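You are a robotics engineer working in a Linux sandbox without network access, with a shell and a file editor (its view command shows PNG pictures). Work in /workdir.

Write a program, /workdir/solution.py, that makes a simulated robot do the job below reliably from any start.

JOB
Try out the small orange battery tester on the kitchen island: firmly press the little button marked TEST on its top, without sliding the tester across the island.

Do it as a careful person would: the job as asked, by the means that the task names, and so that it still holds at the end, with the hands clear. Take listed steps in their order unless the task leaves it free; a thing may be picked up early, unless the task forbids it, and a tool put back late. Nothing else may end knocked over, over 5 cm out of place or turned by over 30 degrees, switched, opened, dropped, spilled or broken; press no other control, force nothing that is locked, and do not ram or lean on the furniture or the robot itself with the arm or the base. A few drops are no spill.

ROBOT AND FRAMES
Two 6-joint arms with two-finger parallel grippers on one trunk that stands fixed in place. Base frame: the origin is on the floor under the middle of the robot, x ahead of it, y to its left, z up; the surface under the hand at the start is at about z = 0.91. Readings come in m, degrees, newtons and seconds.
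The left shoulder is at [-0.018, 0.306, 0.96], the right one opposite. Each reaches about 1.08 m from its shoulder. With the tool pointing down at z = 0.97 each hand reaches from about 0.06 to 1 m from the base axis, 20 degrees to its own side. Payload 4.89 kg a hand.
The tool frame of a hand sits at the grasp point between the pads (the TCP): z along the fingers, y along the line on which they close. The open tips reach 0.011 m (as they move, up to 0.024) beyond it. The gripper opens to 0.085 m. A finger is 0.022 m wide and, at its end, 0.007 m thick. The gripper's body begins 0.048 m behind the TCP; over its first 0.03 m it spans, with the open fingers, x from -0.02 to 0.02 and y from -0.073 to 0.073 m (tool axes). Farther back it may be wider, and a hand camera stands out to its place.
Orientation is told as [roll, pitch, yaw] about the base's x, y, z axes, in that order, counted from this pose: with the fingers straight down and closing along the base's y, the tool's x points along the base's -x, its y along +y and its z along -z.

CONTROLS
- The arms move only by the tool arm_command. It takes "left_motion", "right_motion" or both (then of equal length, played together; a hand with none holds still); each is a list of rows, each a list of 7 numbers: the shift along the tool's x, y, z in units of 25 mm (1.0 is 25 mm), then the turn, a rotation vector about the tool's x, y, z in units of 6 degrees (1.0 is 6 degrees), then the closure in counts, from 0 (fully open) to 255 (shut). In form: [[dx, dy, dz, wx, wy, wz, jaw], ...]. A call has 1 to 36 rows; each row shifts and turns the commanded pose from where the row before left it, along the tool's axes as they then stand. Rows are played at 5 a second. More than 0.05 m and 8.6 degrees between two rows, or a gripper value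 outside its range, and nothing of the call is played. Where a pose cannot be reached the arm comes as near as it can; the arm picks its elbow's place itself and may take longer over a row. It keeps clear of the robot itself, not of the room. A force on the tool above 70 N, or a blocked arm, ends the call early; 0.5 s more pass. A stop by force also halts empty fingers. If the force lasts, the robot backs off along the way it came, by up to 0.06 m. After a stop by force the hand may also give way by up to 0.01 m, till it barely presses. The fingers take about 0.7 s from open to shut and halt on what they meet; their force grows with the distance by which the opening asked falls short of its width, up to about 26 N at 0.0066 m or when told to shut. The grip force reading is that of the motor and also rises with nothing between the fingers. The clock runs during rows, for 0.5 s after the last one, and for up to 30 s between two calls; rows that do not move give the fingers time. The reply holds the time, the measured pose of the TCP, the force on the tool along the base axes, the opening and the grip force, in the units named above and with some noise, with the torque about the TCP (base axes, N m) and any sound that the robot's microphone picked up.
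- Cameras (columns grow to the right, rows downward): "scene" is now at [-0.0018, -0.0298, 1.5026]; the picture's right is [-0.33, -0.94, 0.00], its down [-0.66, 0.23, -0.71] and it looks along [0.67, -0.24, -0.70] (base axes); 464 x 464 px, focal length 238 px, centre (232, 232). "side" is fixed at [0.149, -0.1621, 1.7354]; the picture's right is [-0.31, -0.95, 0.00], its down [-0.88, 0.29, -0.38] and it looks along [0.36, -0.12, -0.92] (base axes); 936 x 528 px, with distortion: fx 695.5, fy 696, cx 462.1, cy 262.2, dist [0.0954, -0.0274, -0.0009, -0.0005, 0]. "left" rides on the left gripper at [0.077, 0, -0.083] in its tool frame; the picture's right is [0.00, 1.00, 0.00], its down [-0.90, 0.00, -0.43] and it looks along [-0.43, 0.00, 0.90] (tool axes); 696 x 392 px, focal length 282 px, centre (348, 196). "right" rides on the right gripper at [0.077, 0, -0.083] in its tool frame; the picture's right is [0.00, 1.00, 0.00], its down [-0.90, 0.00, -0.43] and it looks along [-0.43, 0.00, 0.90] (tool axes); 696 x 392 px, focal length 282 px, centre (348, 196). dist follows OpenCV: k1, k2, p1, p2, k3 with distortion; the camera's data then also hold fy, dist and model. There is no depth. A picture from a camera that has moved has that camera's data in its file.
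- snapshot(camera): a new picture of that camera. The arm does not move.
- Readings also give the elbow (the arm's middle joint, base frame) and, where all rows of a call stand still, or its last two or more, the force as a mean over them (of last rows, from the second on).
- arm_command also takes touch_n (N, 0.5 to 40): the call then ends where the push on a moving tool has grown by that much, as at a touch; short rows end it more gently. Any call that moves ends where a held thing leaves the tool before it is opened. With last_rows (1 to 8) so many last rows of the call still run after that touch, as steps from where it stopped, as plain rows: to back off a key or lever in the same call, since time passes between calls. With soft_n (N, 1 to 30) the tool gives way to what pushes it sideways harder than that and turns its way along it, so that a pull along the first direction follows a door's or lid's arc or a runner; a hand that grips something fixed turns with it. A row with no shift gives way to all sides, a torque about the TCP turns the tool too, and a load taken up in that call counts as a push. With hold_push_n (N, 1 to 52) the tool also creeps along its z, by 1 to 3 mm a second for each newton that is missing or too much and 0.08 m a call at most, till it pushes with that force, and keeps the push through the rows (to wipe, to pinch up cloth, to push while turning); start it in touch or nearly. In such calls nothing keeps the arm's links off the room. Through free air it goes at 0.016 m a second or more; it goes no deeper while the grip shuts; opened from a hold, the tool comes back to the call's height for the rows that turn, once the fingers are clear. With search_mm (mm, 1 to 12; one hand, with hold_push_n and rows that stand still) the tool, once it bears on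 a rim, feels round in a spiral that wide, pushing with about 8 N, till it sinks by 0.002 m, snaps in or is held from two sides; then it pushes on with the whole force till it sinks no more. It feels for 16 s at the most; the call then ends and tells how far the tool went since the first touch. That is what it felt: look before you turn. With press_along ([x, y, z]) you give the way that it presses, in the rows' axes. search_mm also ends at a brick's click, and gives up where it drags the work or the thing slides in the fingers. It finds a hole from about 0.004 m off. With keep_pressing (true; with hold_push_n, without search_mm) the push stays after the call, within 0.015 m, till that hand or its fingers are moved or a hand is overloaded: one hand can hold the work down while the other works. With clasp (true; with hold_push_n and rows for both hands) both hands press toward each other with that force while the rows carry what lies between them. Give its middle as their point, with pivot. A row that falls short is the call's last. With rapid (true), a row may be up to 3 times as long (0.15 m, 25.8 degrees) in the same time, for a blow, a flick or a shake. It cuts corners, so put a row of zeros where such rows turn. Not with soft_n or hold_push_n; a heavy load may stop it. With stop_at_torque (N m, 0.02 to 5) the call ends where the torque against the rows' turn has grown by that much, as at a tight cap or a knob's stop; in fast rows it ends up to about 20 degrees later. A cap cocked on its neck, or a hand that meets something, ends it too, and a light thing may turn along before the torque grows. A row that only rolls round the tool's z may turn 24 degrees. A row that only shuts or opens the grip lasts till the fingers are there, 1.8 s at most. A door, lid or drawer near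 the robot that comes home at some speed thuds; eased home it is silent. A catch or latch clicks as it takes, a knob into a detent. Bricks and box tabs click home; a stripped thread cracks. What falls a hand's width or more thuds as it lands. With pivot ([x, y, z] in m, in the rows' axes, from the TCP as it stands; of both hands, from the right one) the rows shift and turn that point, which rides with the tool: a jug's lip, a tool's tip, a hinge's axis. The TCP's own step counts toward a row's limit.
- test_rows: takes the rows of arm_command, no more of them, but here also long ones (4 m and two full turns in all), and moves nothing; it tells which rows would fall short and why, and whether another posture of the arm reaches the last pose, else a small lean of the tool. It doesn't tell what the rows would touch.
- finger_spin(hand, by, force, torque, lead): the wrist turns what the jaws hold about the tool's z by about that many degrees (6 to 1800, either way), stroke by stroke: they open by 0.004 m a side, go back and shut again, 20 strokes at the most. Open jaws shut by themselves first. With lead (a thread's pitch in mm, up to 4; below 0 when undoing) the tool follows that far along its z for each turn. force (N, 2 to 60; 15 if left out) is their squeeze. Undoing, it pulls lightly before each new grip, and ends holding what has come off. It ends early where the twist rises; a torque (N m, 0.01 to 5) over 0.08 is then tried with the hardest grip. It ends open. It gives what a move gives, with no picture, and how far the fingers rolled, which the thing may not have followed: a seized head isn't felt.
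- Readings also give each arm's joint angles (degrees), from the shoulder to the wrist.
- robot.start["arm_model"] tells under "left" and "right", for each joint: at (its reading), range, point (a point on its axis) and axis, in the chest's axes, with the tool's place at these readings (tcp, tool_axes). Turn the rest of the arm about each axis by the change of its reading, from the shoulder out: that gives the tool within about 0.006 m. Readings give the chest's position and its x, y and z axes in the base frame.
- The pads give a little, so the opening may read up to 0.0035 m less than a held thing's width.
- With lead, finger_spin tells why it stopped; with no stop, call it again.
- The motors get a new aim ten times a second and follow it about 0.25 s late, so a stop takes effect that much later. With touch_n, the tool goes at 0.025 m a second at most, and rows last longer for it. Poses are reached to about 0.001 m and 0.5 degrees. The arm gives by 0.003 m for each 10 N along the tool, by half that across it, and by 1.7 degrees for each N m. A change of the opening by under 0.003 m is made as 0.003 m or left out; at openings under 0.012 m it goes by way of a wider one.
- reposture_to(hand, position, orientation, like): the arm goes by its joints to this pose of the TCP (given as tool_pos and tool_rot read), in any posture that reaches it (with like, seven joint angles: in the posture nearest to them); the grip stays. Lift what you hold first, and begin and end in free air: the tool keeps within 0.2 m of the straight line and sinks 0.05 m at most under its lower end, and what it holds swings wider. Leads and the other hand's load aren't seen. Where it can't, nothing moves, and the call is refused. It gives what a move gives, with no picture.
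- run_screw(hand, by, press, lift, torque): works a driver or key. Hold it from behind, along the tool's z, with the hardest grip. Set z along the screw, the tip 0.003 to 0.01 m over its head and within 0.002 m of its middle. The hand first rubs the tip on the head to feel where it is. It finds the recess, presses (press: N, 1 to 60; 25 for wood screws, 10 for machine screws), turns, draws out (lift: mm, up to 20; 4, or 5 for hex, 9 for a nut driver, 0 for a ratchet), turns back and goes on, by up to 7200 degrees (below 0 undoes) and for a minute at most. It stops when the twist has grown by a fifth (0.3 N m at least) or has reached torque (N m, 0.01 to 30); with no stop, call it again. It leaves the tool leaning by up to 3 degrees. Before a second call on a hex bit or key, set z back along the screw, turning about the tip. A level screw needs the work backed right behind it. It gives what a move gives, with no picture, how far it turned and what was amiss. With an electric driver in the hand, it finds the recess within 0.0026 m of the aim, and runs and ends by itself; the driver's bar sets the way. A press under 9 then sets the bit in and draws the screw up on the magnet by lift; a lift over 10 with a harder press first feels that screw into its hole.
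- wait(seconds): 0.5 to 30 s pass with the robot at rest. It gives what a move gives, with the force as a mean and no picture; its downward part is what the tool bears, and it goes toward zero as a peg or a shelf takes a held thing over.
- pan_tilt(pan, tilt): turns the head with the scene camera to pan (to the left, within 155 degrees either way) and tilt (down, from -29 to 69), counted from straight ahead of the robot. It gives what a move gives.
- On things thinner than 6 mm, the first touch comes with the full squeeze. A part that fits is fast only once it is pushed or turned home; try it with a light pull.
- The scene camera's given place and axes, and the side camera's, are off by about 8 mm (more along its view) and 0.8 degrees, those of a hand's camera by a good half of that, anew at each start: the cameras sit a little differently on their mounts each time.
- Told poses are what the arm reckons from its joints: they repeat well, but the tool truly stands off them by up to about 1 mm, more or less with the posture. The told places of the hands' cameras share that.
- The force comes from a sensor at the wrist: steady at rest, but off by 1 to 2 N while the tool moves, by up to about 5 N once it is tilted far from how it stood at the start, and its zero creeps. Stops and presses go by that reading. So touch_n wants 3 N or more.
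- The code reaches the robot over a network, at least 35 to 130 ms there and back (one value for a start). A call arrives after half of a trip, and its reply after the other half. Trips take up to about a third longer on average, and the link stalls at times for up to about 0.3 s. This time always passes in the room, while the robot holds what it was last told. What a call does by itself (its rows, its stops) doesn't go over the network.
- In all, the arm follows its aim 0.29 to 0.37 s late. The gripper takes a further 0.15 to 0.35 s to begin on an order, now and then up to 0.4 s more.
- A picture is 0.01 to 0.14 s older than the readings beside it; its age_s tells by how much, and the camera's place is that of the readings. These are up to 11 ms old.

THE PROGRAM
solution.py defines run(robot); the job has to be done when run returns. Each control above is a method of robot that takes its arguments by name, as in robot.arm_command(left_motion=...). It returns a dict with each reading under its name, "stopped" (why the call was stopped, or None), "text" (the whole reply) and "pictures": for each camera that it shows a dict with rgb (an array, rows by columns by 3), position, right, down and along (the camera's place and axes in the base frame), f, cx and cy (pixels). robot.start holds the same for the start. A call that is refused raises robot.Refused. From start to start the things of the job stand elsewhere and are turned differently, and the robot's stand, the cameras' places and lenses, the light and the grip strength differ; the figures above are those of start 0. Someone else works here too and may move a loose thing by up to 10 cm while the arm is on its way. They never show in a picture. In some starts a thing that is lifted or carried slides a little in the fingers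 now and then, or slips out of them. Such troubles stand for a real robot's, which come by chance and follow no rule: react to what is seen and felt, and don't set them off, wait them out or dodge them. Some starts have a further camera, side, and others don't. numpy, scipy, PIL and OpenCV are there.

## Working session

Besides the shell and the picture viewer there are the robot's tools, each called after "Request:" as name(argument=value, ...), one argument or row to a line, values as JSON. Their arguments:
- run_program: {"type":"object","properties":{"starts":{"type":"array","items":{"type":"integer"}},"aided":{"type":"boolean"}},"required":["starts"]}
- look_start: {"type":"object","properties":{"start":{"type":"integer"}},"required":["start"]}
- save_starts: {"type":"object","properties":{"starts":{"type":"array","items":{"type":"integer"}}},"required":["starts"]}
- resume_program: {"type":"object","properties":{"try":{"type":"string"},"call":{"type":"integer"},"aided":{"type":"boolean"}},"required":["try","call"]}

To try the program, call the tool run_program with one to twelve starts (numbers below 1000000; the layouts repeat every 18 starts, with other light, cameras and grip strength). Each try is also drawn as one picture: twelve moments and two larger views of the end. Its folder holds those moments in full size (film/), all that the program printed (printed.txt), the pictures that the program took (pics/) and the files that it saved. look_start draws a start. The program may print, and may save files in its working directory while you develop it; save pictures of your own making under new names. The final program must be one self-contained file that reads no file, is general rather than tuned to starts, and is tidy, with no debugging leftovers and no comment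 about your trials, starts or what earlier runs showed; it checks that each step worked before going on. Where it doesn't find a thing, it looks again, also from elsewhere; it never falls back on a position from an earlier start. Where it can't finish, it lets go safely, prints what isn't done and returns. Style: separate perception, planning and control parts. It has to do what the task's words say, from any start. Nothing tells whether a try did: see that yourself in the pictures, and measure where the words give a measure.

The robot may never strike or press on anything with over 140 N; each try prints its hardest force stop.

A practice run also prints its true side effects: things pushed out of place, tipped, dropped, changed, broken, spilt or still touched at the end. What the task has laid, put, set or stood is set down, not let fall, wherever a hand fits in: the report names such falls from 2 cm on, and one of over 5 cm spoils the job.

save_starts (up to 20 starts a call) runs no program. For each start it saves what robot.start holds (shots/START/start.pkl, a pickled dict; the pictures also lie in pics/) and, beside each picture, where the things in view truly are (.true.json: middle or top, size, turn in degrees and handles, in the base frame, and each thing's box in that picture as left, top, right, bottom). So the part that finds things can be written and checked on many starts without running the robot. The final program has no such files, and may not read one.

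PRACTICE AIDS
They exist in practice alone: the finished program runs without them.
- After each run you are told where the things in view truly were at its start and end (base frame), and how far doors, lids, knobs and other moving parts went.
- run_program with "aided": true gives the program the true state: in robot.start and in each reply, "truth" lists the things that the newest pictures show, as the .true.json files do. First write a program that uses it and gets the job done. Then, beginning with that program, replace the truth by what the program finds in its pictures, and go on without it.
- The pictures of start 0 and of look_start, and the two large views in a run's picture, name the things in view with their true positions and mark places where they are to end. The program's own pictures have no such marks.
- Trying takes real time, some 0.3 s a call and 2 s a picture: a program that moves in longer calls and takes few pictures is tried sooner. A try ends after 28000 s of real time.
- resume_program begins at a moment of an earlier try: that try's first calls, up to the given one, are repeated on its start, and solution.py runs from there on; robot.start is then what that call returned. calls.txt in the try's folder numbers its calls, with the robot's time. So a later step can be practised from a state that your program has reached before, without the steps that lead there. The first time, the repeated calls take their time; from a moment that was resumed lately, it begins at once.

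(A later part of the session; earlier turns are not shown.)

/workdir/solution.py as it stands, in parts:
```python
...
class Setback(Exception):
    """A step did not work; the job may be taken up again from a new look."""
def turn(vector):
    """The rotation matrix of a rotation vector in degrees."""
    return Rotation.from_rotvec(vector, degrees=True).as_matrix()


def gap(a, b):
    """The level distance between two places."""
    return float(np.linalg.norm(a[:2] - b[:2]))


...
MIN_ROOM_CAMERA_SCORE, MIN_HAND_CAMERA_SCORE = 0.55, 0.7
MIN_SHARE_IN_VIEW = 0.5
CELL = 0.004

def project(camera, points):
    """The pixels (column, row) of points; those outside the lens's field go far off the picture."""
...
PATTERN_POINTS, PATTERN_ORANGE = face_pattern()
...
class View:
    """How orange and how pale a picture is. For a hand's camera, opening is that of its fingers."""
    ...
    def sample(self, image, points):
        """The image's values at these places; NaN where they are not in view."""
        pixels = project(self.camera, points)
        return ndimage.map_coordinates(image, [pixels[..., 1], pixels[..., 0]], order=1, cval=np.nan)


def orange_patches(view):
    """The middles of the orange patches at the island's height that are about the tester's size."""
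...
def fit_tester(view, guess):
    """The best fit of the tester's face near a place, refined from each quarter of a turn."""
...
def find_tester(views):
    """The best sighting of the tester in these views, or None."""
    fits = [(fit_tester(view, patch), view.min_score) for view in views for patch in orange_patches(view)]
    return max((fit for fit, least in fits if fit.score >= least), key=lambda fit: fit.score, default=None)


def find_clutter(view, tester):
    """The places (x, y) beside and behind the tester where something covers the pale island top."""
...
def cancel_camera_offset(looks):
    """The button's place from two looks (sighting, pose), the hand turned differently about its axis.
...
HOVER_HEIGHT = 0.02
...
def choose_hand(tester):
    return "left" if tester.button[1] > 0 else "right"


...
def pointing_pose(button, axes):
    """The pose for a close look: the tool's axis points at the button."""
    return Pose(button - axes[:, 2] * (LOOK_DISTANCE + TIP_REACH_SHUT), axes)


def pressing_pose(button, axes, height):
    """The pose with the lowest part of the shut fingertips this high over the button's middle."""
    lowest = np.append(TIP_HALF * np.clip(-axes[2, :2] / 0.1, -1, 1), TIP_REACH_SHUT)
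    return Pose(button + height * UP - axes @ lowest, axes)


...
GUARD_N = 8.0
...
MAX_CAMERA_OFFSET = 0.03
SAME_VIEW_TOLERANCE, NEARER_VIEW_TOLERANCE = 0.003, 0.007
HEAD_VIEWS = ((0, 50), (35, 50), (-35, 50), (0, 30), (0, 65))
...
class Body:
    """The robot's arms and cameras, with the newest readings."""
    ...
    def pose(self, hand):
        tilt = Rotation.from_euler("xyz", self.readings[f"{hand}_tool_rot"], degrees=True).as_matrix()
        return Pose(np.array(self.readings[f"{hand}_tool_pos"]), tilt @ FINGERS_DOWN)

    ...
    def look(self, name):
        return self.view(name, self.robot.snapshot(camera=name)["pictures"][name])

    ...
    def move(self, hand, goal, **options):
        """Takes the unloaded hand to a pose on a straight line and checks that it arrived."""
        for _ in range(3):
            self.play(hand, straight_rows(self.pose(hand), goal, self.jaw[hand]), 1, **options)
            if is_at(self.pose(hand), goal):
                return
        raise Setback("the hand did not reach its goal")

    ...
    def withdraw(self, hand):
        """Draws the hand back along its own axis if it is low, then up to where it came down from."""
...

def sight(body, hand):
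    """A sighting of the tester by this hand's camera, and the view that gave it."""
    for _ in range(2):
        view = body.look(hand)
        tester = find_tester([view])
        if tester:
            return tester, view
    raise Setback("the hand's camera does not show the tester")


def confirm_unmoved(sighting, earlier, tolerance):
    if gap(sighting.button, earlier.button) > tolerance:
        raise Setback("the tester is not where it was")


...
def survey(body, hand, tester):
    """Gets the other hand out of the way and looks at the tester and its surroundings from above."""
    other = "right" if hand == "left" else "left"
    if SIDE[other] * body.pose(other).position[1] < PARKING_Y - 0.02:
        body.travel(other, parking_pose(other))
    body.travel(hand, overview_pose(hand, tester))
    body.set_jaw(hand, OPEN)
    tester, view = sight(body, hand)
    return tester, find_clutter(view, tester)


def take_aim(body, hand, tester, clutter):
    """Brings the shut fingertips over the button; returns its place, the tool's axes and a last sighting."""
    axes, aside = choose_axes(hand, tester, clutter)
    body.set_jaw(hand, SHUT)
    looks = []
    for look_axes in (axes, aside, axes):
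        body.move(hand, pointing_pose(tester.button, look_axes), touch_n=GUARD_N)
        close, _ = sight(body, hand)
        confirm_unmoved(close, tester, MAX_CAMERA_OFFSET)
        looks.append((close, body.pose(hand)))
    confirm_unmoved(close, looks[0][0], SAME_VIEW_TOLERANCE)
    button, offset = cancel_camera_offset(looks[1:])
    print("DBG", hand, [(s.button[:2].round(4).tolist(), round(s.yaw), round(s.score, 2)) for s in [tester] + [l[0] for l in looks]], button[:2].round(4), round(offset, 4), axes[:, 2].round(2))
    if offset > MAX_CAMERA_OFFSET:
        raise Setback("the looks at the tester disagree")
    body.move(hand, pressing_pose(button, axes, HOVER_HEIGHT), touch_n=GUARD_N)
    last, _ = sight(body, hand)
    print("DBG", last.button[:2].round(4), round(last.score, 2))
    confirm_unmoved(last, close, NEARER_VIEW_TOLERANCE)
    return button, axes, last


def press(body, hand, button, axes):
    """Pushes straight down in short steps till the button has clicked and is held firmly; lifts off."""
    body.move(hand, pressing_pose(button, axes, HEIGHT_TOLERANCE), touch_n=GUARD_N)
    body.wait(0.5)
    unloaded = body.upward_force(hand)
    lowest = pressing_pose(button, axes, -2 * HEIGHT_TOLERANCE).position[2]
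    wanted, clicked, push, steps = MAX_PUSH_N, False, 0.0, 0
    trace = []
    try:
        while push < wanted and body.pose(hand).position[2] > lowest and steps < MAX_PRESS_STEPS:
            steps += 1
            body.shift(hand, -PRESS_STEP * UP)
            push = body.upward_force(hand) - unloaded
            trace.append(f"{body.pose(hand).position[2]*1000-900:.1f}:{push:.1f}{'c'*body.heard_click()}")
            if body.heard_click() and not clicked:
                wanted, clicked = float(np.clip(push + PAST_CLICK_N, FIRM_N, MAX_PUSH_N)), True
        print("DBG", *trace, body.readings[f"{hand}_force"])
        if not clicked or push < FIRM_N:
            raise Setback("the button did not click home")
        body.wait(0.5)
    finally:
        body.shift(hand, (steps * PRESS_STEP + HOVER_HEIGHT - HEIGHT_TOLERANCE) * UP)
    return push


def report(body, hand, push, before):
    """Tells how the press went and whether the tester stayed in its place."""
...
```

```bash
cd /workdir && cat dev/eval.py dev/false.py dev/clut.py; ls; ls tries 2>/dev/null | head -40
```

```text
import sys,pickle,json,time,numpy as np,glob
sys.path.insert(0,'.')
import solution as S
ss=[int(a) for a in sys.argv[1:]] or sorted(int(p.split('/')[1]) for p in glob.glob('shots/*'))
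for s in ss:
    d=pickle.load(open(f'shots/{s}/start.pkl','rb'))
    T={o['name']:o for o in json.load(open(f'shots/{s}/pics/000_scene.true.json'))['things']}
    c=np.array(T['battery tester']['centre']);yaw=T['battery tester']['yaw'];b=np.array(T['battery tester test button']['centre'])
    out=f'{s:3d} ';t=time.time()
    for n in ('scene','side','left','right'):
        if n not in d['pictures']: continue
        v=S.View(d['pictures'][n],d[n+'_gripper_width'] if n in S.SIDE else None)
        fits=[S.fit_tester(v,p) for p in S.orange_patches(v)]
        good=[f for f in fits if S.gap(f.centre,c)<0.05]; bad=[f.score for f in fits if S.gap(f.centre,c)>=0.05]
        if good:
            f=max(good,key=lambda f:f.score); e=(f.button-b)*1000
            out+=f'|{n[:2]} {f.score:.2f} {e[0]:4.0f} {e[1]:4.0f} {(f.yaw-yaw+180)%360-180:4.0f}'
        else: out+=f'|{n[:2]} '+' '*19
        out+=f' x{max(bad):.2f}' if bad else ' '*6
    print(out,f'{time.time()-t:.1f}s')
import sys,pickle,json,time,numpy as np,glob,cv2
sys.path.insert(0,'.')
import solution as S
def stats(v,f):
    P=S.PATTERN_POINTS@S.turn(f.yaw*S.UP).T+f.centre
    val=v.sample(v.pale,P); seen=np.isfinite(val)
    bt=S.within(S.PATTERN_POINTS,S.BUTTON_Y,S.BUTTON_HALF); dp=S.within(S.PATTERN_POINTS,S.DISPLAY_Y,S.DISPLAY_HALF)
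    o=v.sample(v.orange,P)
    return f'share {seen.mean():.2f} btn {seen[bt].mean():.2f} disp {seen[dp].mean():.2f} orange-cover {np.nanmean(o[S.PATTERN_ORANGE>0]>0.4):.2f}'
import warnings; warnings.simplefilter('ignore')
for s in range(36):
    d=pickle.load(open(f'shots/{s}/start.pkl','rb'))
    T={o['name']:o for o in json.load(open(f'shots/{s}/pics/000_scene.true.json'))['things']}
    b=np.array(T['battery tester test button']['centre'])
    for n in ('left','right'):
        v=S.View(d['pictures'][n],d[n+'_gripper_width'])
        for p in S.orange_patches(v):
            f=S.fit_tester(v,p)
            if f.score>0.55 and S.gap(f.button,b)>0.025: print(s,n,round(f.score,2),f.centre.round(2),stats(v,f))
print('close looks')
for r in ('005_start8','005_start5','005_start7','004_start13','004_start1'):
    for j in sorted(glob.glob(f'runs/{r}/pics/*.json')):
        if '000_' in j or 'scene' in j: continue
        c={k:(np.array(v) if isinstance(v,list) else v) for k,v in json.load(open(j)).items()}
        c['rgb']=cv2.imread(j[:-4]+'png')[:,:,::-1]
        v=S.View(c,0.085 if c['position'][2]>1.25 else 0.0); f=S.find_tester([v]); print(j[5:],round(f.score,2),stats(v,f))
import sys,pickle,json,time,numpy as np,glob,cv2
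sys.path.insert(0,'.')
import solution as S
def draw(cam,opening,label):
    v=S.View(cam,opening); im=cam['rgb'][:,:,::-1].copy()
    cs,_=cv2.findContours(np.isnan(v.pale).astype(np.uint8),cv2.RETR_LIST,cv2.CHAIN_APPROX_SIMPLE); cv2.drawContours(im,cs,-1,(0,255,0),1)
    t=S.find_tester([v],0.6)
    if t:
        C=S.find_clutter(v,t)
        for p in S.project(cam,np.c_[C,np.full(len(C),.91)]): cv2.circle(im,tuple(np.int32(p)),1,(255,0,255),-1)
        cv2.circle(im,tuple(np.int32(np.round(S.project(cam,t.button[None])[0]))),3,(255,255,0),-1)
        ax,_=S.choose_axes(t,C)
        label+=f' s={t.score:.2f} z={ax[:,2].round(2)} d={np.linalg.norm(C-t.button[:2],axis=1).min() if len(C) else 9:.3f}'
    cv2.putText(im,label,(5,20),0,0.6,(255,0,0),2); return im
if __name__=='__main__':
    ims=[]
    for s,n in [(1,'right'),(13,'right'),(31,'left'),(31,'right'),(26,'right'),(33,'left'),(7,'left')]:
        d=pickle.load(open(f'shots/{s}/start.pkl','rb'))
        ims.append(draw(d['pictures'][n],d[n+'_gripper_width'],f'{s}{n}'))
    d=pickle.load(open(f'shots/33/start.pkl','rb')); z=np.zeros_like(ims[0]); z[:,:464]=d['pictures']['scene']['rgb'][40:432,:,::-1]; ims.append(z)
    log=pickle.load(open('runs/002_start0/log.pkl','rb'))
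    for i in (3,4): ims.append(draw(log[i][2]['pictures']['right'],0.0,'shut'))
    cv2.imwrite('dev/t.png',np.vstack([np.hstack(ims[i:i+2]) for i in range(0,len(ims),2)]))
dev
pics
runs
shots
solution.py
start0
```

```bash
cd /workdir && cp solution.py dev/solution_v2.py && python3 - <<'EOF'
import re
s=open('solution.py').read()
s=s.replace('''def sight(body, hand):
    """A sighting of the tester by this hand's camera, and the view that gave it."""
    for _ in range(2):
        view = body.look(hand)
        tester = find_tester([view])
        if tester:
            return tester, view
    raise Setback("the hand's camera does not show the tester")


def confirm_unmoved(sighting, earlier, tolerance):
    if gap(sighting.button, earlier.button) > tolerance:
        raise Setback("the tester is not where it was")
''','''def sight(body, hand, earlier, tolerance):
    """A sighting by this hand's camera that agrees with an earlier one, and the view that gave it."""
    for _ in range(2):
        view = body.look(hand)
        tester = find_tester([view])
        if tester and gap(tester.button, earlier.button) <= tolerance:
            return tester, view
    raise Setback("the hand's camera does not show the tester where it was")
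''')
s=s.replace('''    tester, view = sight(body, hand)
    return tester, find_clutter(view, tester)''','''    tester, view = sight(body, hand, tester, OVERVIEW_TOLERANCE)
    return tester, find_clutter(view, tester)''')
old=s[s.index('    looks = []\n    for look_axes in'):s.index('    return button, axes, last')]
new='''
    def look_closely(look_axes, earlier, tolerance):
        body.move(hand, pointing_pose(tester.button, look_axes), touch_n=GUARD_N)
        return sight(body, hand, earlier, tolerance)[0], body.pose(hand)

    first, _ = look_closely(axes, tester, MAX_CAMERA_OFFSET)
    turned, turned_pose = look_closely(aside, tester, MAX_CAMERA_OFFSET)
    close, close_pose = look_closely(axes, first, SAME_VIEW_TOLERANCE)
    button, offset = cancel_camera_offset([(turned, turned_pose), (close, close_pose)])
    if offset > MAX_CAMERA_OFFSET:
        raise Setback("the looks at the tester disagree")
    body.move(hand, pressing_pose(button, axes, HOVER_HEIGHT), touch_n=GUARD_N)
    last, _ = sight(body, hand, close, NEARER_VIEW_TOLERANCE)
'''
s=s.replace(old,new)
s=s.replace('''SAME_VIEW_TOLERANCE, NEARER_VIEW_TOLERANCE = 0.003, 0.007''','''SAME_VIEW_TOLERANCE, NEARER_VIEW_TOLERANCE, OVERVIEW_TOLERANCE = 0.003, 0.007, 0.15''')
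s=s.replace('    trace = []\n','')
s=re.sub(r'            trace\.append.*\n','',s)
s=re.sub(r' *print\("DBG".*\n','',s)
s=s.replace('MIN_SHARE_IN_VIEW = 0.5\n','MIN_SHARE_IN_VIEW = 0.56\n')
open('solution.py','w').write(s)
EOF
grep -n "DBG\|trace" solution.py; python3 -c "import solution"; python3 dev/false.py; python3 dev/eval.py
```

```text
2 right 0.64 [ 0.57 -0.07  0.  ] share 0.56 btn 0.31 disp 0.58 orange-cover 0.44
3 left 0.57 [ 0.68 -0.55  0.  ] share 0.56 btn 0.02 disp 0.56 orange-cover 0.57
3 right 0.58 [ 0.69 -0.55  0.  ] share 0.56 btn 0.71 disp 0.50 orange-cover 0.52
8 left 0.56 [0.35 0.18 0.  ] share 0.56 btn 0.20 disp 0.71 orange-cover 0.44
31 right 0.75 [ 0.69 -0.04  0.  ] share 0.64 btn 1.00 disp 1.00 orange-cover 0.67
32 left 0.58 [0.55 0.73 0.  ] share 0.56 btn 0.00 disp 0.55 orange-cover 0.57
32 left 0.58 [0.55 0.73 0.  ] share 0.56 btn 0.00 disp 0.55 orange-cover 0.57
33 right 0.59 [ 0.58 -0.55  0.  ] share 0.56 btn 0.01 disp 0.55 orange-cover 0.56
close looks
005_start8/pics/006_left.json 0.86 share 1.00 btn 1.00 disp 1.00 orange-cover 0.99
005_start8/pics/011_left.json 0.89 share 0.91 btn 1.00 disp 1.00 orange-cover 0.92
005_start8/pics/013_left.json 0.91 share 0.96 btn 1.00 disp 1.00 orange-cover 0.99
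005_start8/pics/016_left.json 0.9 share 0.92 btn 1.00 disp 1.00 orange-cover 0.94
005_start8/pics/018_left.json 0.88 share 0.68 btn 0.39 disp 0.65 orange-cover 0.66
005_start8/pics/036_left.json 0.88 share 0.69 btn 0.39 disp 0.65 orange-cover 0.66
005_start5/pics/006_right.json 0.82 share 1.00 btn 1.00 disp 1.00 orange-cover 0.99
005_start5/pics/011_right.json 0.89 share 0.92 btn 1.00 disp 1.00 orange-cover 0.94
005_start5/pics/013_right.json 0.9 share 0.96 btn 1.00 disp 1.00 orange-cover 0.99
005_start5/pics/016_right.json 0.89 share 0.92 btn 1.00 disp 1.00 orange-cover 0.94
005_start5/pics/018_right.json 0.82 share 0.68 btn 0.33 disp 0.68 orange-cover 0.62
005_start5/pics/035_right.json 0.82 share 0.68 btn 0.28 disp 0.68 orange-cover 0.62
005_start7/pics/006_right.json 0.84 share 1.00 btn 1.00 disp 1.00 orange-cover 1.00
005_start7/pics/011_right.json 0.89 share 0.92 btn 1.00 disp 1.00 orange-cover 0.94
005_start7/pics/013_right.json 0.93 share 0.70 btn 1.00 disp 0.83 orange-cover 0.69
005_start7/pics/016_right.json 0.89 share 0.92 btn 1.00 disp 1.00 orange-cover 0.93
005_start7/pics/018_right.json 0.89 share 0.67 btn 0.33 disp 0.61 orange-cover 0.65
005_start7/pics/035_right.json 0.89 share 0.67 btn 0.33 disp 0.63 orange-cover 0.65
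004_start13/pics/006_right.json 0.83 share 1.00 btn 1.00 disp 1.00 orange-cover 0.99
004_start13/pics/011_right.json 0.93 share 0.68 btn 1.00 disp 0.74 orange-cover 0.67
004_start13/pics/013_right.json 0.89 share 0.94 btn 1.00 disp 1.00 orange-cover 0.97
004_start13/pics/016_right.json 0.87 share 0.75 btn 0.56 disp 0.76 orange-cover 0.71
004_start13/pics/034_right.json 0.87 share 0.76 btn 0.61 disp 0.78 orange-cover 0.72
004_start1/pics/006_left.json 0.83 share 1.00 btn 1.00 disp 1.00 orange-cover 1.00
004_start1/pics/011_left.json 0.9 share 0.71 btn 1.00 disp 0.87 orange-cover 0.70
004_start1/pics/013_left.json 0.88 share 0.91 btn 1.00 disp 1.00 orange-cover 0.91
004_start1/pics/016_left.json 0.79 share 0.73 btn 0.44 disp 0.78 orange-cover 0.64
004_start1/pics/033_left.json 0.79 share 0.72 btn 0.44 disp 0.77 orange-cover 0.64
  0 |sc 0.74   -3   11   -2 x0.46|si 0.90  -14   -1   -1 x0.43|le 0.85    3   -6   -0 x0.47|ri 0.85   -4   -2   -1 x0.40 4.5s
  1 |sc 0.75    7    4    1 x0.23|si 0.85    1    1   -1 x0.38|le 0.84    2  -12   -0 x0.46|ri 0.86    5    2    1 x0.24 2.4s
  2 |sc 0.65   -7   14   -0 x0.42|si 0.88    1    2   -0 x0.42|le 0.82    1   -3    0 x0.32|ri 0.64  -38   13  -95 x0.46 2.3s
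  3 |sc 0.72   -3   -0   -1 x0.40|si 0.89    6   -2   -0 x0.47|le 0.85    1   -1   -1 x0.57|ri 0.86  -12    6   -0 x0.58 2.7s
  4 |sc 0.76    8   17    1 x0.36|si 0.89   -4   -2   -0 x0.47|le 0.82   -1   -1    0 x0.44|ri 0.85    7   -5    1 x0.35 2.8s
  5 |sc 0.72    3   10    0 x0.39|si 0.86   -1   -4    0 x0.45|le 0.85   -2   -1   -1 x0.18|ri 0.82   -1    3   -1 x0.49 3.3s
  6 |sc 0.79   -4   -3    1 x0.42|si 0.86    3    5    1 x0.31|le 0.86    1   -1    0      |ri 0.41   15  -27   17 x0.45 1.6s
  7 |sc 0.73   40   -1   -1 x0.41|si 0.88   -1   -4   -1      |le 0.87   -4   -0   -1 x0.50|ri 0.88   -0   -2   -0 x0.38 1.9s
  8 |sc 0.76    3    4    1 x0.33|si 0.86    8    3   -0 x0.27|le 0.56  -36   14   71 x0.46|ri 0.67   10   -4   -1 x0.31 2.9s
  9 |sc 0.78  -10   11    1 x0.42|si 0.86    4    1    1 x0.37|le 0.85   -4   -5    1 x0.24|ri                     x0.39 2.6s
 10 |sc 0.71    9   10   -1 x0.44|si 0.82    7    2   -0 x0.47|le 0.89   -3    1    1      |ri 0.87    4   -1    1 x0.43 2.7s
 11 |sc 0.74  -13    6    1 x0.41|si 0.84   -5   -5    0 x0.22|le 0.87   -0   -7   -0 x0.40|ri 0.84    3   -0   -0 x0.41 2.6s
 12 |sc 0.69   -8    2    1 x0.31|si 0.88   -1   -6    0 x0.47|le 0.83   -9    9    1 x0.33|ri 0.55  -41   25   89 x0.49 2.1s
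 13 |sc 0.69    4  -12    2 x0.44|si 0.90    3  -11    0 x0.51|le                     x0.36|ri 0.83    4   -0    1 x0.43 2.7s
 14 |sc 0.73   12    5    1 x0.43|si 0.88   -2   -5    0 x0.53|le 0.87    2   -2   -1 x0.43|ri 0.88    2    1    1 x0.39 3.1s
 15 |sc 0.70    3   14    0 x0.42|si 0.89    9   -6    0 x0.41|le 0.89    1    0   -1 x0.34|ri 0.89    2   -0   -1       3.1s
 16 |sc 0.71   -5   15    0 x0.42|si 0.89  -11   -6    0      |le 0.86   -2    1   -0      |ri 0.89   -8   -5   -1 x0.44 2.3s
 17 |sc 0.78    1   13    0 x0.42|si 0.89  -15   13   -0 x0.48|le 0.85    2   -0   -0 x0.46|ri                           1.8s
 18 |sc 0.73   -6   13   -1 x0.42|si 0.88   13   -9   -0 x0.42|le 0.85   -5  -12   -1 x0.30|ri 0.86   -3   10   -0 x0.48 2.7s
 19 |sc 0.76    3   13    1 x0.40|si 0.91   -0    3    0 x0.29|le 0.84    4   -6    1 x0.46|ri 0.84   -2   -3    1 x0.41 3.4s
 20 |sc 0.73   15    6    0 x0.41|si 0.89   -9    1   -0      |le 0.83    2   -8    0 x0.31|ri 0.86    1    2   -0 x0.38 1.9s
 21 |sc 0.72   -9    4   -1 x0.44|si 0.89    4    7   -1 x0.32|le 0.85    2   -3    0 x0.35|ri 0.87    5   -4   -1 x0.32 2.7s
 22 |sc 0.78    6    3   -1 x0.42|si 0.91    7    1    0 x0.45|le 0.82   -5   -1   -0 x0.42|ri 0.85    5    5    1 x0.43 2.7s
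 23 |sc 0.76    3   -3   -0 x0.41|si 0.89    1   -4    1      |le 0.87    1    3    0      |ri 0.66   10    3   -1 x0.49 2.4s
 24 |sc 0.75    8   -6    0 x0.39|si 0.91   -8    6   -0 x0.40|le 0.85    2   -7    1 x0.39|ri 0.87    6    2   -0       2.5s
 25 |sc 0.76    7   -1   -0 x0.40|si 0.87  -10    6   -1 x0.30|le 0.85   -1    2   -1 x0.41|ri 0.90    7    1   -0 x0.41 2.4s
 26 |sc 0.75   -8   14    1 x0.41|si 0.85   -9   14    1 x0.41|le                     x0.36|ri 0.90    3   -0    0 x0.42 3.0s
 27 |sc 0.74   -2   -5    0 x0.38|si 0.83    4   -2    1 x0.42|le 0.85    2    2    0 x0.27|ri                     x0.47 2.3s
 28 |sc 0.77    8    3   -1 x0.44|si 0.85   -5   -0    0 x0.52|le                     x0.43|ri                     x0.50 2.9s
 29 |sc 0.73    7   15    0 x0.43|si 0.87   -6    2    1 x0.49|le 0.84    0    3   -0 x0.38|ri 0.42  -14  -58  161 x0.41 2.4s
 30 |sc 0.70   -7    3   -0 x0.38|si 0.88    4    2    1 x0.41|le 0.82    3   -4    0 x0.22|ri 0.83   -4   -1   -0 x0.44 2.7s
 31 |sc 0.70    2   -5    0 x0.44|si 0.89    2    0    1 x0.52|le 0.84   -1   -5   -0 x0.40|ri 0.75    2  -62 -179 x0.41 3.9s
 32 |sc 0.72  -12    2    1 x0.45|si 0.86    6    1    1 x0.36|le 0.95    7   11    1 x0.58|ri 0.87   -3   -2   -0 x0.45 2.3s
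 33 |sc 0.55  -53   51  174 x0.27|si 0.86    5    6   -1 x0.36|le 0.86   -4   -1   -0 x0.53|ri 0.85    1   -8   -1 x0.59 3.4s
 34 |sc 0.70   23   -2    1 x0.43|si 0.90    4    1   -1      |le 0.88    3   -2   -0 x0.42|ri 0.88   -0   -2   -1 x0.42 1.9s
 35 |sc 0.78   -2  -10   -0 x0.38|si 0.86    1   -3    0 x0.40|le 0.87   -3    4   -1      |ri 0.88   -1    5   -1 x0.42 2.0s
```

```bash
cd /workdir && cp solution.py dev/master.py && cat > dev/hook_lean.py <<'EOF'


def run(robot):
    body = Body(robot)
    true = {o["name"]: o for o in robot.start["truth"]["things"]} if isinstance(robot.start["truth"], dict) and "things" in robot.start["truth"] else {o["name"]: o for o in robot.start["truth"]}
    tb = np.array(true["battery tester test button"]["centre"])
    tester = find_tester([body.view(*item) for item in robot.start["pictures"].items()])
    hand = choose_hand(tester)
    for way in (0, 90, -90):
        try:
            tester, clutter = survey(body, hand, tester)
            d = np.array([np.cos(np.radians(way)), np.sin(np.radians(way))])
            n = np.array([-d[1], d[0]])
            fake = np.array([tester.button[:2] + d * 0.06 + n * t for t in np.arange(-0.15, 0.15, 0.004)])
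            both = np.vstack([clutter, fake])
            button, axes, before = take_aim(body, hand, tester, both)
            print("way", way, hand, "z", axes[:, 2].round(2), "x", axes[:, 0].round(2), "err", ((button - tb) * 1000).round(1), "score", round(before.score, 2))
            push = press(body, hand, button, axes)
            report(body, hand, push, before)
        except (Setback, robot.Refused) as trouble:
            print("Setback", way, trouble)
    body.withdraw(hand)
EOF
cat dev/master.py dev/hook_lean.py > solution.py; python3 -c "
import pickle;log=pickle.load(open('runs/002_start0/log.pkl','rb'));r=log[3][2];print(type(r.get('truth')), str(r.get('truth'))[:600])"
```

```text
<class 'list'> [{'name': 'battery tester test button', 'centre': [0.489, -0.23, 0.936], 'handles': [[0.489, -0.23, 0.939]], 'moves': 'slides', 'axis': [0.0, 0.0, -1.0], 'now': -0.0, 'shut_open': [0.0, 0.003]}, {'name': 'battery tester', 'centre': [0.482, -0.195, 0.928], 'size': [0.09, 0.11, 0.037], 'yaw': 12.0, 'tilt': 0, 'foot_top_z': [0.91, 0.947]}, {'name': 'battery tester bay spring contact', 'centre': [0.454, -0.168, 0.941], 'moves': 'slides', 'axis': [-0.98, -0.2, 0.0], 'now': -0.0, 'shut_open': [0.0, 0.006]}, {'name': 'island drawers top drawer', 'centre': [0.484, -0.401, 0.773], 'handles': [[0.261, -
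```

Request:
run_program(
  starts=[0,1,8,13],
  aided=true,
)

```text
start 0: the program ran to its end; ended at 173 s after 90 calls; force stops 0; side effects: none; picture: runs/006_start0/film.png
truly, at the start (base frame, m): battery tester test button middle [0.489, -0.23, 0.936], slid to -0.0 (shut 0.0, open 0.003); battery tester middle [0.482, -0.195, 0.928], turned 12.0 degrees; battery tester bay spring contact middle [0.454, -0.168, 0.941], slid to -0.0 (shut 0.0, open 0.006); lid middle [0.63, -0.59, 1.096], turned 90.0 degrees; drinking bottle middle [0.63, -0.59, 1.007], turned 90.0 degrees
truly, at the end (base frame, m): battery tester test button middle [0.489, -0.23, 0.936], slid to -0.0 (shut 0.0, open 0.003); battery tester middle [0.482, -0.195, 0.928], turned 12.0 degrees; ball cap middle [0.659, 0.394, 1.158], turned 110.0 degrees; folded fleece middle [0.65, 0.41, 1.013], turned 90.0 degrees; battery tester bay spring contact middle [0.454, -0.168, 0.941], slid to -0.0 (shut 0.0, open 0.006); wicker basket middle [0.65, 0.43, 0.99], turned 90.0 degrees
truly, parts that move: battery tester test button slides from 0 (shut) to 3 (open) mm: -0 at the start, -0 to 3 on the way, -0 at the end; battery tester bay spring contact slides from 0 (shut) to 6 (open) mm: -0 at the start, -0 to -0 on the way, -0 at the end; island drawers top drawer slides from 0 (shut) to 420 (open) mm: 0 at the start, 0 to 0 on the way, 0 at the end
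way 0 right z [ 0.42  0.   -0.91] x [-0.89 -0.19 -0.41] err [-1.   0.1  3. ] score 0.73
The TEST button clicked and was held down with 12 N.
The tester stayed in place.
way 90 right z [ 0.    0.42 -0.91] x [-0.98 -0.17 -0.08] err [-1.6  1.1  3. ] score 0.82
The TEST button clicked and was held down with 14 N.
The tester stayed in place.
way -90 right z [ 0.   -0.42 -0.91] x [-0.98 -0.17  0.08] err [-1.9 -1.   3. ] score 0.89
The TEST button clicked and was held down with 12 N.
The tester stayed in place.

start 1: the program ran to its end; ended at 164 s after 91 calls; force stops 0; side effects: none; picture: runs/006_start1/film.png
truly, at the start (base frame, m): battery tester test button middle [0.405, 0.239, 0.936], slid to -0.0 (shut 0.0, open 0.003); battery tester middle [0.436, 0.221, 0.928], turned -120.0 degrees; ball cap middle [0.659, 0.444, 1.158], turned 110.0 degrees; battery tester bay spring contact middle [0.475, 0.224, 0.941], slid to -0.0 (shut 0.0, open 0.006); folded fleece middle [0.65, 0.46, 1.013], turned 90.0 degrees; wicker basket middle [0.65, 0.48, 0.99], turned 90.0 degrees; island baking cabinet drawer middle [0.484, 0.33, 0.773], slid to 0.0 (shut 0.0, open 0.42)
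truly, at the end (base frame, m): battery tester test button middle [0.405, 0.239, 0.936], slid to -0.0 (shut 0.0, open 0.003); battery tester middle [0.436, 0.221, 0.928], turned -120.0 degrees; battery tester bay spring contact middle [0.475, 0.224, 0.941], slid to -0.0 (shut 0.0, open 0.006); drinking bottle middle [0.63, -0.54, 1.007], turned 90.0 degrees; ball cap middle [0.659, 0.444, 1.158], turned 110.0 degrees; folded fleece middle [0.65, 0.46, 1.013], turned 90.0 degrees
truly, parts that move: battery tester test button slides from 0 (shut) to 3 (open) mm: -0 at the start, -0 to 3 on the way, -0 at the end; battery tester bay spring contact slides from 0 (shut) to 6 (open) mm: -0 at the start, -0 to -0 on the way, -0 at the end; island baking cabinet drawer slides from 0 (shut) to 420 (open) mm: 0 at the start, 0 to 0 on the way, 0 at the end
way 0 left z [ 0.3  -0.3  -0.91] x [-0.52 -0.85  0.11] err [1.4 0.5 3. ] score 0.79
The TEST button clicked and was held down with 16 N.
The tester stayed in place.
way 90 left z [ 0.    0.42 -0.91] x [-0.5  -0.79 -0.37] err [-0.2  3.6  3. ] score 0.74
The TEST button clicked and was held down with 17 N.
The tester stayed in place.
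way -90 left z [ 0.   -0.42 -0.91] x [-0.5  -0.78  0.37] err [0.8 0.8 3. ] score 0.7
The TEST button clicked and was held down with 14 N.
The tester stayed in place.

start 8: the program ran to its end; ended at 166 s after 89 calls; force stops 0; side effects: none; picture: runs/006_start8/film.png
truly, at the start (base frame, m): battery tester test button middle [0.364, 0.2, 0.936], slid to -0.0 (shut 0.0, open 0.003); battery tester middle [0.343, 0.171, 0.928], turned 144.0 degrees; ball cap middle [0.609, 0.394, 1.158], turned 110.0 degrees; folded fleece middle [0.6, 0.41, 1.013], turned 90.0 degrees; wicker basket middle [0.6, 0.43, 0.99], turned 90.0 degrees; battery tester bay spring contact middle [0.342, 0.132, 0.941], slid to -0.0 (shut 0.0, open 0.006); island baking cabinet drawer middle [0.434, 0.28, 0.773], slid to 0.0 (shut 0.0, open 0.42)
truly, at the end (base frame, m): battery tester test button middle [0.364, 0.2, 0.936], slid to -0.0 (shut 0.0, open 0.003); battery tester middle [0.343, 0.171, 0.928], turned 144.0 degrees; lid middle [0.58, -0.59, 1.096], turned 90.0 degrees; battery tester bay spring contact middle [0.342, 0.132, 0.941], slid to -0.0 (shut 0.0, open 0.006); drinking bottle middle [0.58, -0.59, 1.007], turned 90.0 degrees; ball cap middle [0.609, 0.394, 1.158], turned 110.0 degrees; folded fleece middle [0.6, 0.41, 1.013], turned 90.0 degrees
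truly, parts that move: battery tester test button slides from 0 (shut) to 3 (open) mm: -0 at the start, -0 to 3 on the way, -0 at the end; battery tester bay spring contact slides from 0 (shut) to 6 (open) mm: -0 at the start, -0 to -0 on the way, -0 at the end; island baking cabinet drawer slides from 0 (shut) to 420 (open) mm: 0 at the start, 0 to 0 on the way, 0 at the end
way 0 left z [ 0.42  0.   -0.91] x [-0.74  0.58 -0.34] err [0.2 1.2 3. ] score 0.83
The TEST button clicked and was held down with 13 N.
The tester stayed in place.
way 90 left z [ 0.    0.42 -0.91] x [-0.81  0.53  0.25] err [-0.8  1.5  3. ] score 0.87
The TEST button clicked and was held down with 16 N.
The tester stayed in place.
way -90 left z [ 0.   -0.42 -0.91] x [-0.82  0.52 -0.24] err [-0.7 -0.7  3. ] score 0.83
The TEST button clicked and was held down with 13 N.
The tester stayed in place.

start 13: the program ran to its end; ended at 160 s after 92 calls; force stops 0; side effects: none; picture: runs/006_start13/film.png
truly, at the start (base frame, m): battery tester test button middle [0.687, -0.014, 0.936], slid to -0.0 (shut 0.0, open 0.003); battery tester middle [0.687, -0.05, 0.928], turned 180.0 degrees; lid middle [0.63, -0.54, 1.096], turned 90.0 degrees; battery tester bay spring contact middle [0.709, -0.082, 0.941], slid to -0.0 (shut 0.0, open 0.006); drinking bottle middle [0.63, -0.54, 1.007], turned 90.0 degrees; island drawers top drawer middle [0.484, -0.351, 0.773], slid to 0.0 (shut 0.0, open 0.42); ball cap middle [0.659, 0.444, 1.158], turned 110.0 degrees; folded fleece middle [0.65, 0.46, 1.013], turned 90.0 degrees
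truly, at the end (base frame, m): battery tester test button middle [0.687, -0.014, 0.936], slid to -0.0 (shut 0.0, open 0.003); battery tester middle [0.687, -0.05, 0.928], turned 180.0 degrees; ball cap middle [0.659, 0.444, 1.158], turned 110.0 degrees; folded fleece middle [0.65, 0.46, 1.013], turned 90.0 degrees; battery tester bay spring contact middle [0.709, -0.082, 0.941], slid to -0.0 (shut 0.0, open 0.006); wicker basket middle [0.65, 0.48, 0.99], turned 90.0 degrees; tote lid middle [1.02, -0.02, 1.282], turned 90.0 degrees
truly, parts that move: battery tester test button slides from 0 (shut) to 3 (open) mm: -0 at the start, -0 to 3 on the way, -0 at the end; battery tester bay spring contact slides from 0 (shut) to 6 (open) mm: -0 at the start, -0 to -0 on the way, -0 at the end; island drawers top drawer slides from 0 (shut) to 420 (open) mm: 0 at the start, 0 to 0 on the way, 0 at the end; island baking cabinet drawer slides from 0 (shut) to 420 (open) mm: 0 at the start, 0 to 0 on the way, 0 at the end
way 0 right z [ 0.42  0.   -0.91] x [-0.91 -0.02 -0.42] err [-0.  -0.6  3. ] score 0.77
The TEST button clicked and was held down with 15 N.
The tester stayed in place.
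way 90 right z [ 0.    0.42 -0.91] x [-1.   -0.01 -0.  ] err [-1.3  1.2  3. ] score 0.92
The TEST button clicked and was held down with 13 N.
The tester stayed in place.
way -90 right z [ 0.   -0.42 -0.91] x [-1.   -0.01  0.01] err [-1.7 -1.8  3. ] score 0.88
The TEST button clicked and was held down with 13 N.
The tester stayed in place.
```

```bash
cd /workdir && cp dev/master.py solution.py && cat > dev/hov.py <<'EOF'
import sys,json,glob,numpy as np,cv2
sys.path.insert(0,'.')
import solution as S
ims=[]
for r in sys.argv[1:]:
    for j in sorted(glob.glob(f'runs/{r}/pics/*.json')):
        if '000_' in j or 'scene' in j or 'true' in j: continue
        c={k:(np.array(v) if isinstance(v,list) else v) for k,v in json.load(open(j)).items()}
        c['rgb']=cv2.imread(j[:-4]+'png')[:,:,::-1]
        v=S.View(c,0.085 if c['position'][2]>1.25 else 0.0)
        fits=[S.fit_tester(v,p) for p in S.orange_patches(v)]
        f=max(fits,key=lambda f:f.score)
        P=S.PATTERN_POINTS@S.turn(f.yaw*S.UP).T+f.centre
        sh=np.isfinite(v.sample(v.pale,P)).mean()
        print(j[5:],round(f.score,2),round(sh,2),(f.button[:2]*1000).round(1),round(f.yaw),c['position'][2].round(2))
        if f.score<0.78:
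            im=c['rgb'][:,:,::-1].copy()
            cs,_=cv2.findContours(np.isnan(v.pale).astype(np.uint8),cv2.RETR_LIST,cv2.CHAIN_APPROX_SIMPLE); cv2.drawContours(im,cs,-1,(0,255,0),1)
            o=cv2.cvtColor((np.nan_to_num(v.orange)*255).astype(np.uint8),cv2.COLOR_GRAY2BGR)
            for p,k in zip(S.project(c,P),S.PATTERN_ORANGE):
                if k: cv2.circle(o,tuple(np.int32(p)),0,(0,0,255),-1)
            ims.append(np.hstack([im,o]))
if ims: cv2.imwrite('dev/t.png',np.vstack(ims[::2][:4]))
EOF
python3 dev/hov.py 006_start1 006_start0 006_start13
```

```text
006_start1/pics/006_left.json 0.83 1.0 [406.  233.6] 240 1.33
006_start1/pics/011_left.json 0.81 0.9 [411.7 235.5] 241 1.12
006_start1/pics/013_left.json 0.84 0.79 [407.1 233.1] 241 1.1
006_start1/pics/016_left.json 0.81 0.9 [411.9 235.7] 241 1.12
006_start1/pics/018_left.json 0.79 0.57 [411.1 235.4] 241 1.07
006_start1/pics/038_left.json 0.79 0.57 [411.4 235.6] 241 1.07
006_start1/pics/044_left.json 0.83 1.0 [406.3 233.6] 240 1.33
006_start1/pics/049_left.json 0.81 1.0 [409.5 237.6] 240 1.09
006_start1/pics/051_left.json 0.92 0.7 [404.1 235.2] 241 1.11
006_start1/pics/054_left.json 0.81 1.0 [409.7 237.5] 240 1.09
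006_start1/pics/056_left.json 0.74 0.93 [410.4 236.6] 239 1.04
006_start1/pics/075_left.json 0.73 0.93 [410.8 236.4] 239 1.03
006_start1/pics/081_left.json 0.83 1.0 [406.1 233.5] 240 1.34
006_start1/pics/086_left.json 0.84 0.86 [411.1 234.5] 241 1.14
006_start1/pics/088_left.json 0.88 0.71 [405.9 231.8] 242 1.12
006_start1/pics/090_left.json 0.85 0.87 [411.3 234.4] 241 1.14
006_start1/pics/093_left.json 0.7 0.56 [412.6 233. ] 234 1.09
006_start1/pics/094_left.json 0.7 0.56 [411.3 230.5] 238 1.09
006_start1/pics/111_left.json 0.71 0.56 [412.1 231.5] 237 1.09
006_start0/pics/007_right.json 0.85 1.0 [ 482.3 -234.6] 11 1.33
006_start0/pics/012_right.json 0.81 1.0 [ 484.8 -232.3] 11 1.08
006_start0/pics/014_right.json 0.85 0.98 [ 484.2 -229.1] 12 1.09
006_start0/pics/017_right.json 0.81 1.0 [ 484.9 -231.9] 11 1.08
006_start0/pics/019_right.json 0.73 0.93 [ 484.7 -231.2] 11 1.03
006_start0/pics/038_right.json 0.74 0.94 [ 484.1 -231.4] 11 1.03
006_start0/pics/044_right.json 0.85 1.0 [ 482.2 -234.7] 11 1.33
006_start0/pics/049_right.json 0.86 0.92 [ 483.5 -231.9] 11 1.11
006_start0/pics/051_right.json 0.87 0.96 [ 483.5 -228. ] 11 1.13
006_start0/pics/054_right.json 0.86 0.93 [ 483.8 -231.8] 11 1.11
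006_start0/pics/057_right.json 0.82 0.77 [ 483.7 -231.9] 371 1.05
006_start0/pics/076_right.json 0.82 0.78 [ 483.7 -232. ] 370 1.05
006_start0/pics/083_right.json 0.85 1.0 [ 482.2 -234.8] 11 1.33
006_start0/pics/087_right.json 0.88 0.86 [ 484.7 -232.5] 11 1.12
006_start0/pics/089_right.json 0.86 0.97 [ 483.9 -229.7] 11 1.1
006_start0/pics/091_right.json 0.88 0.86 [ 484.7 -232.7] 11 1.12
006_start0/pics/094_right.json 0.89 0.59 [ 486.2 -229.8] 373 1.07
006_start0/pics/111_right.json 0.89 0.58 [ 486.2 -229.8] 373 1.07
006_start13/pics/006_right.json 0.83 1.0 [690.6 -13.6] 181 1.33
006_start13/pics/011_right.json 0.81 1.0 [695.9 -13.5] 180 1.08
006_start13/pics/013_right.json 0.88 0.71 [693.1 -19.9] 181 1.09
006_start13/pics/016_right.json 0.81 1.0 [695.8 -13.8] 180 1.08
006_start13/pics/018_right.json 0.77 0.86 [695.6 -14.2] 180 1.03
006_start13/pics/038_right.json 0.78 0.86 [695.7 -14.1] 179 1.03
006_start13/pics/044_right.json 0.83 1.0 [691.  -13.9] 181 1.33
006_start13/pics/049_right.json 0.89 0.91 [692.1 -12.3] 180 1.11
006_start13/pics/051_right.json 0.9 0.6 [689.5 -16.8] 182 1.14
006_start13/pics/054_right.json 0.89 0.89 [691.7 -12.2] 181 1.11
006_start13/pics/056_right.json 0.92 0.6 [691.7 -11.3] 182 1.06
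006_start13/pics/075_right.json 0.92 0.61 [692.4 -12. ] 180 1.06
006_start13/pics/082_right.json 0.84 1.0 [691.1 -13.4] 181 1.33
006_start13/pics/086_right.json 0.86 0.91 [691.7 -14. ] 180 1.11
006_start13/pics/088_right.json 0.88 0.79 [691.3 -21.1] 181 1.09
006_start13/pics/090_right.json 0.86 0.91 [691.6 -14.1] 180 1.12
006_start13/pics/093_right.json 0.88 0.57 [692.5 -14.6] 180 1.06
006_start13/pics/111_right.json 0.88 0.58 [692.5 -14.7] 179 1.06
```

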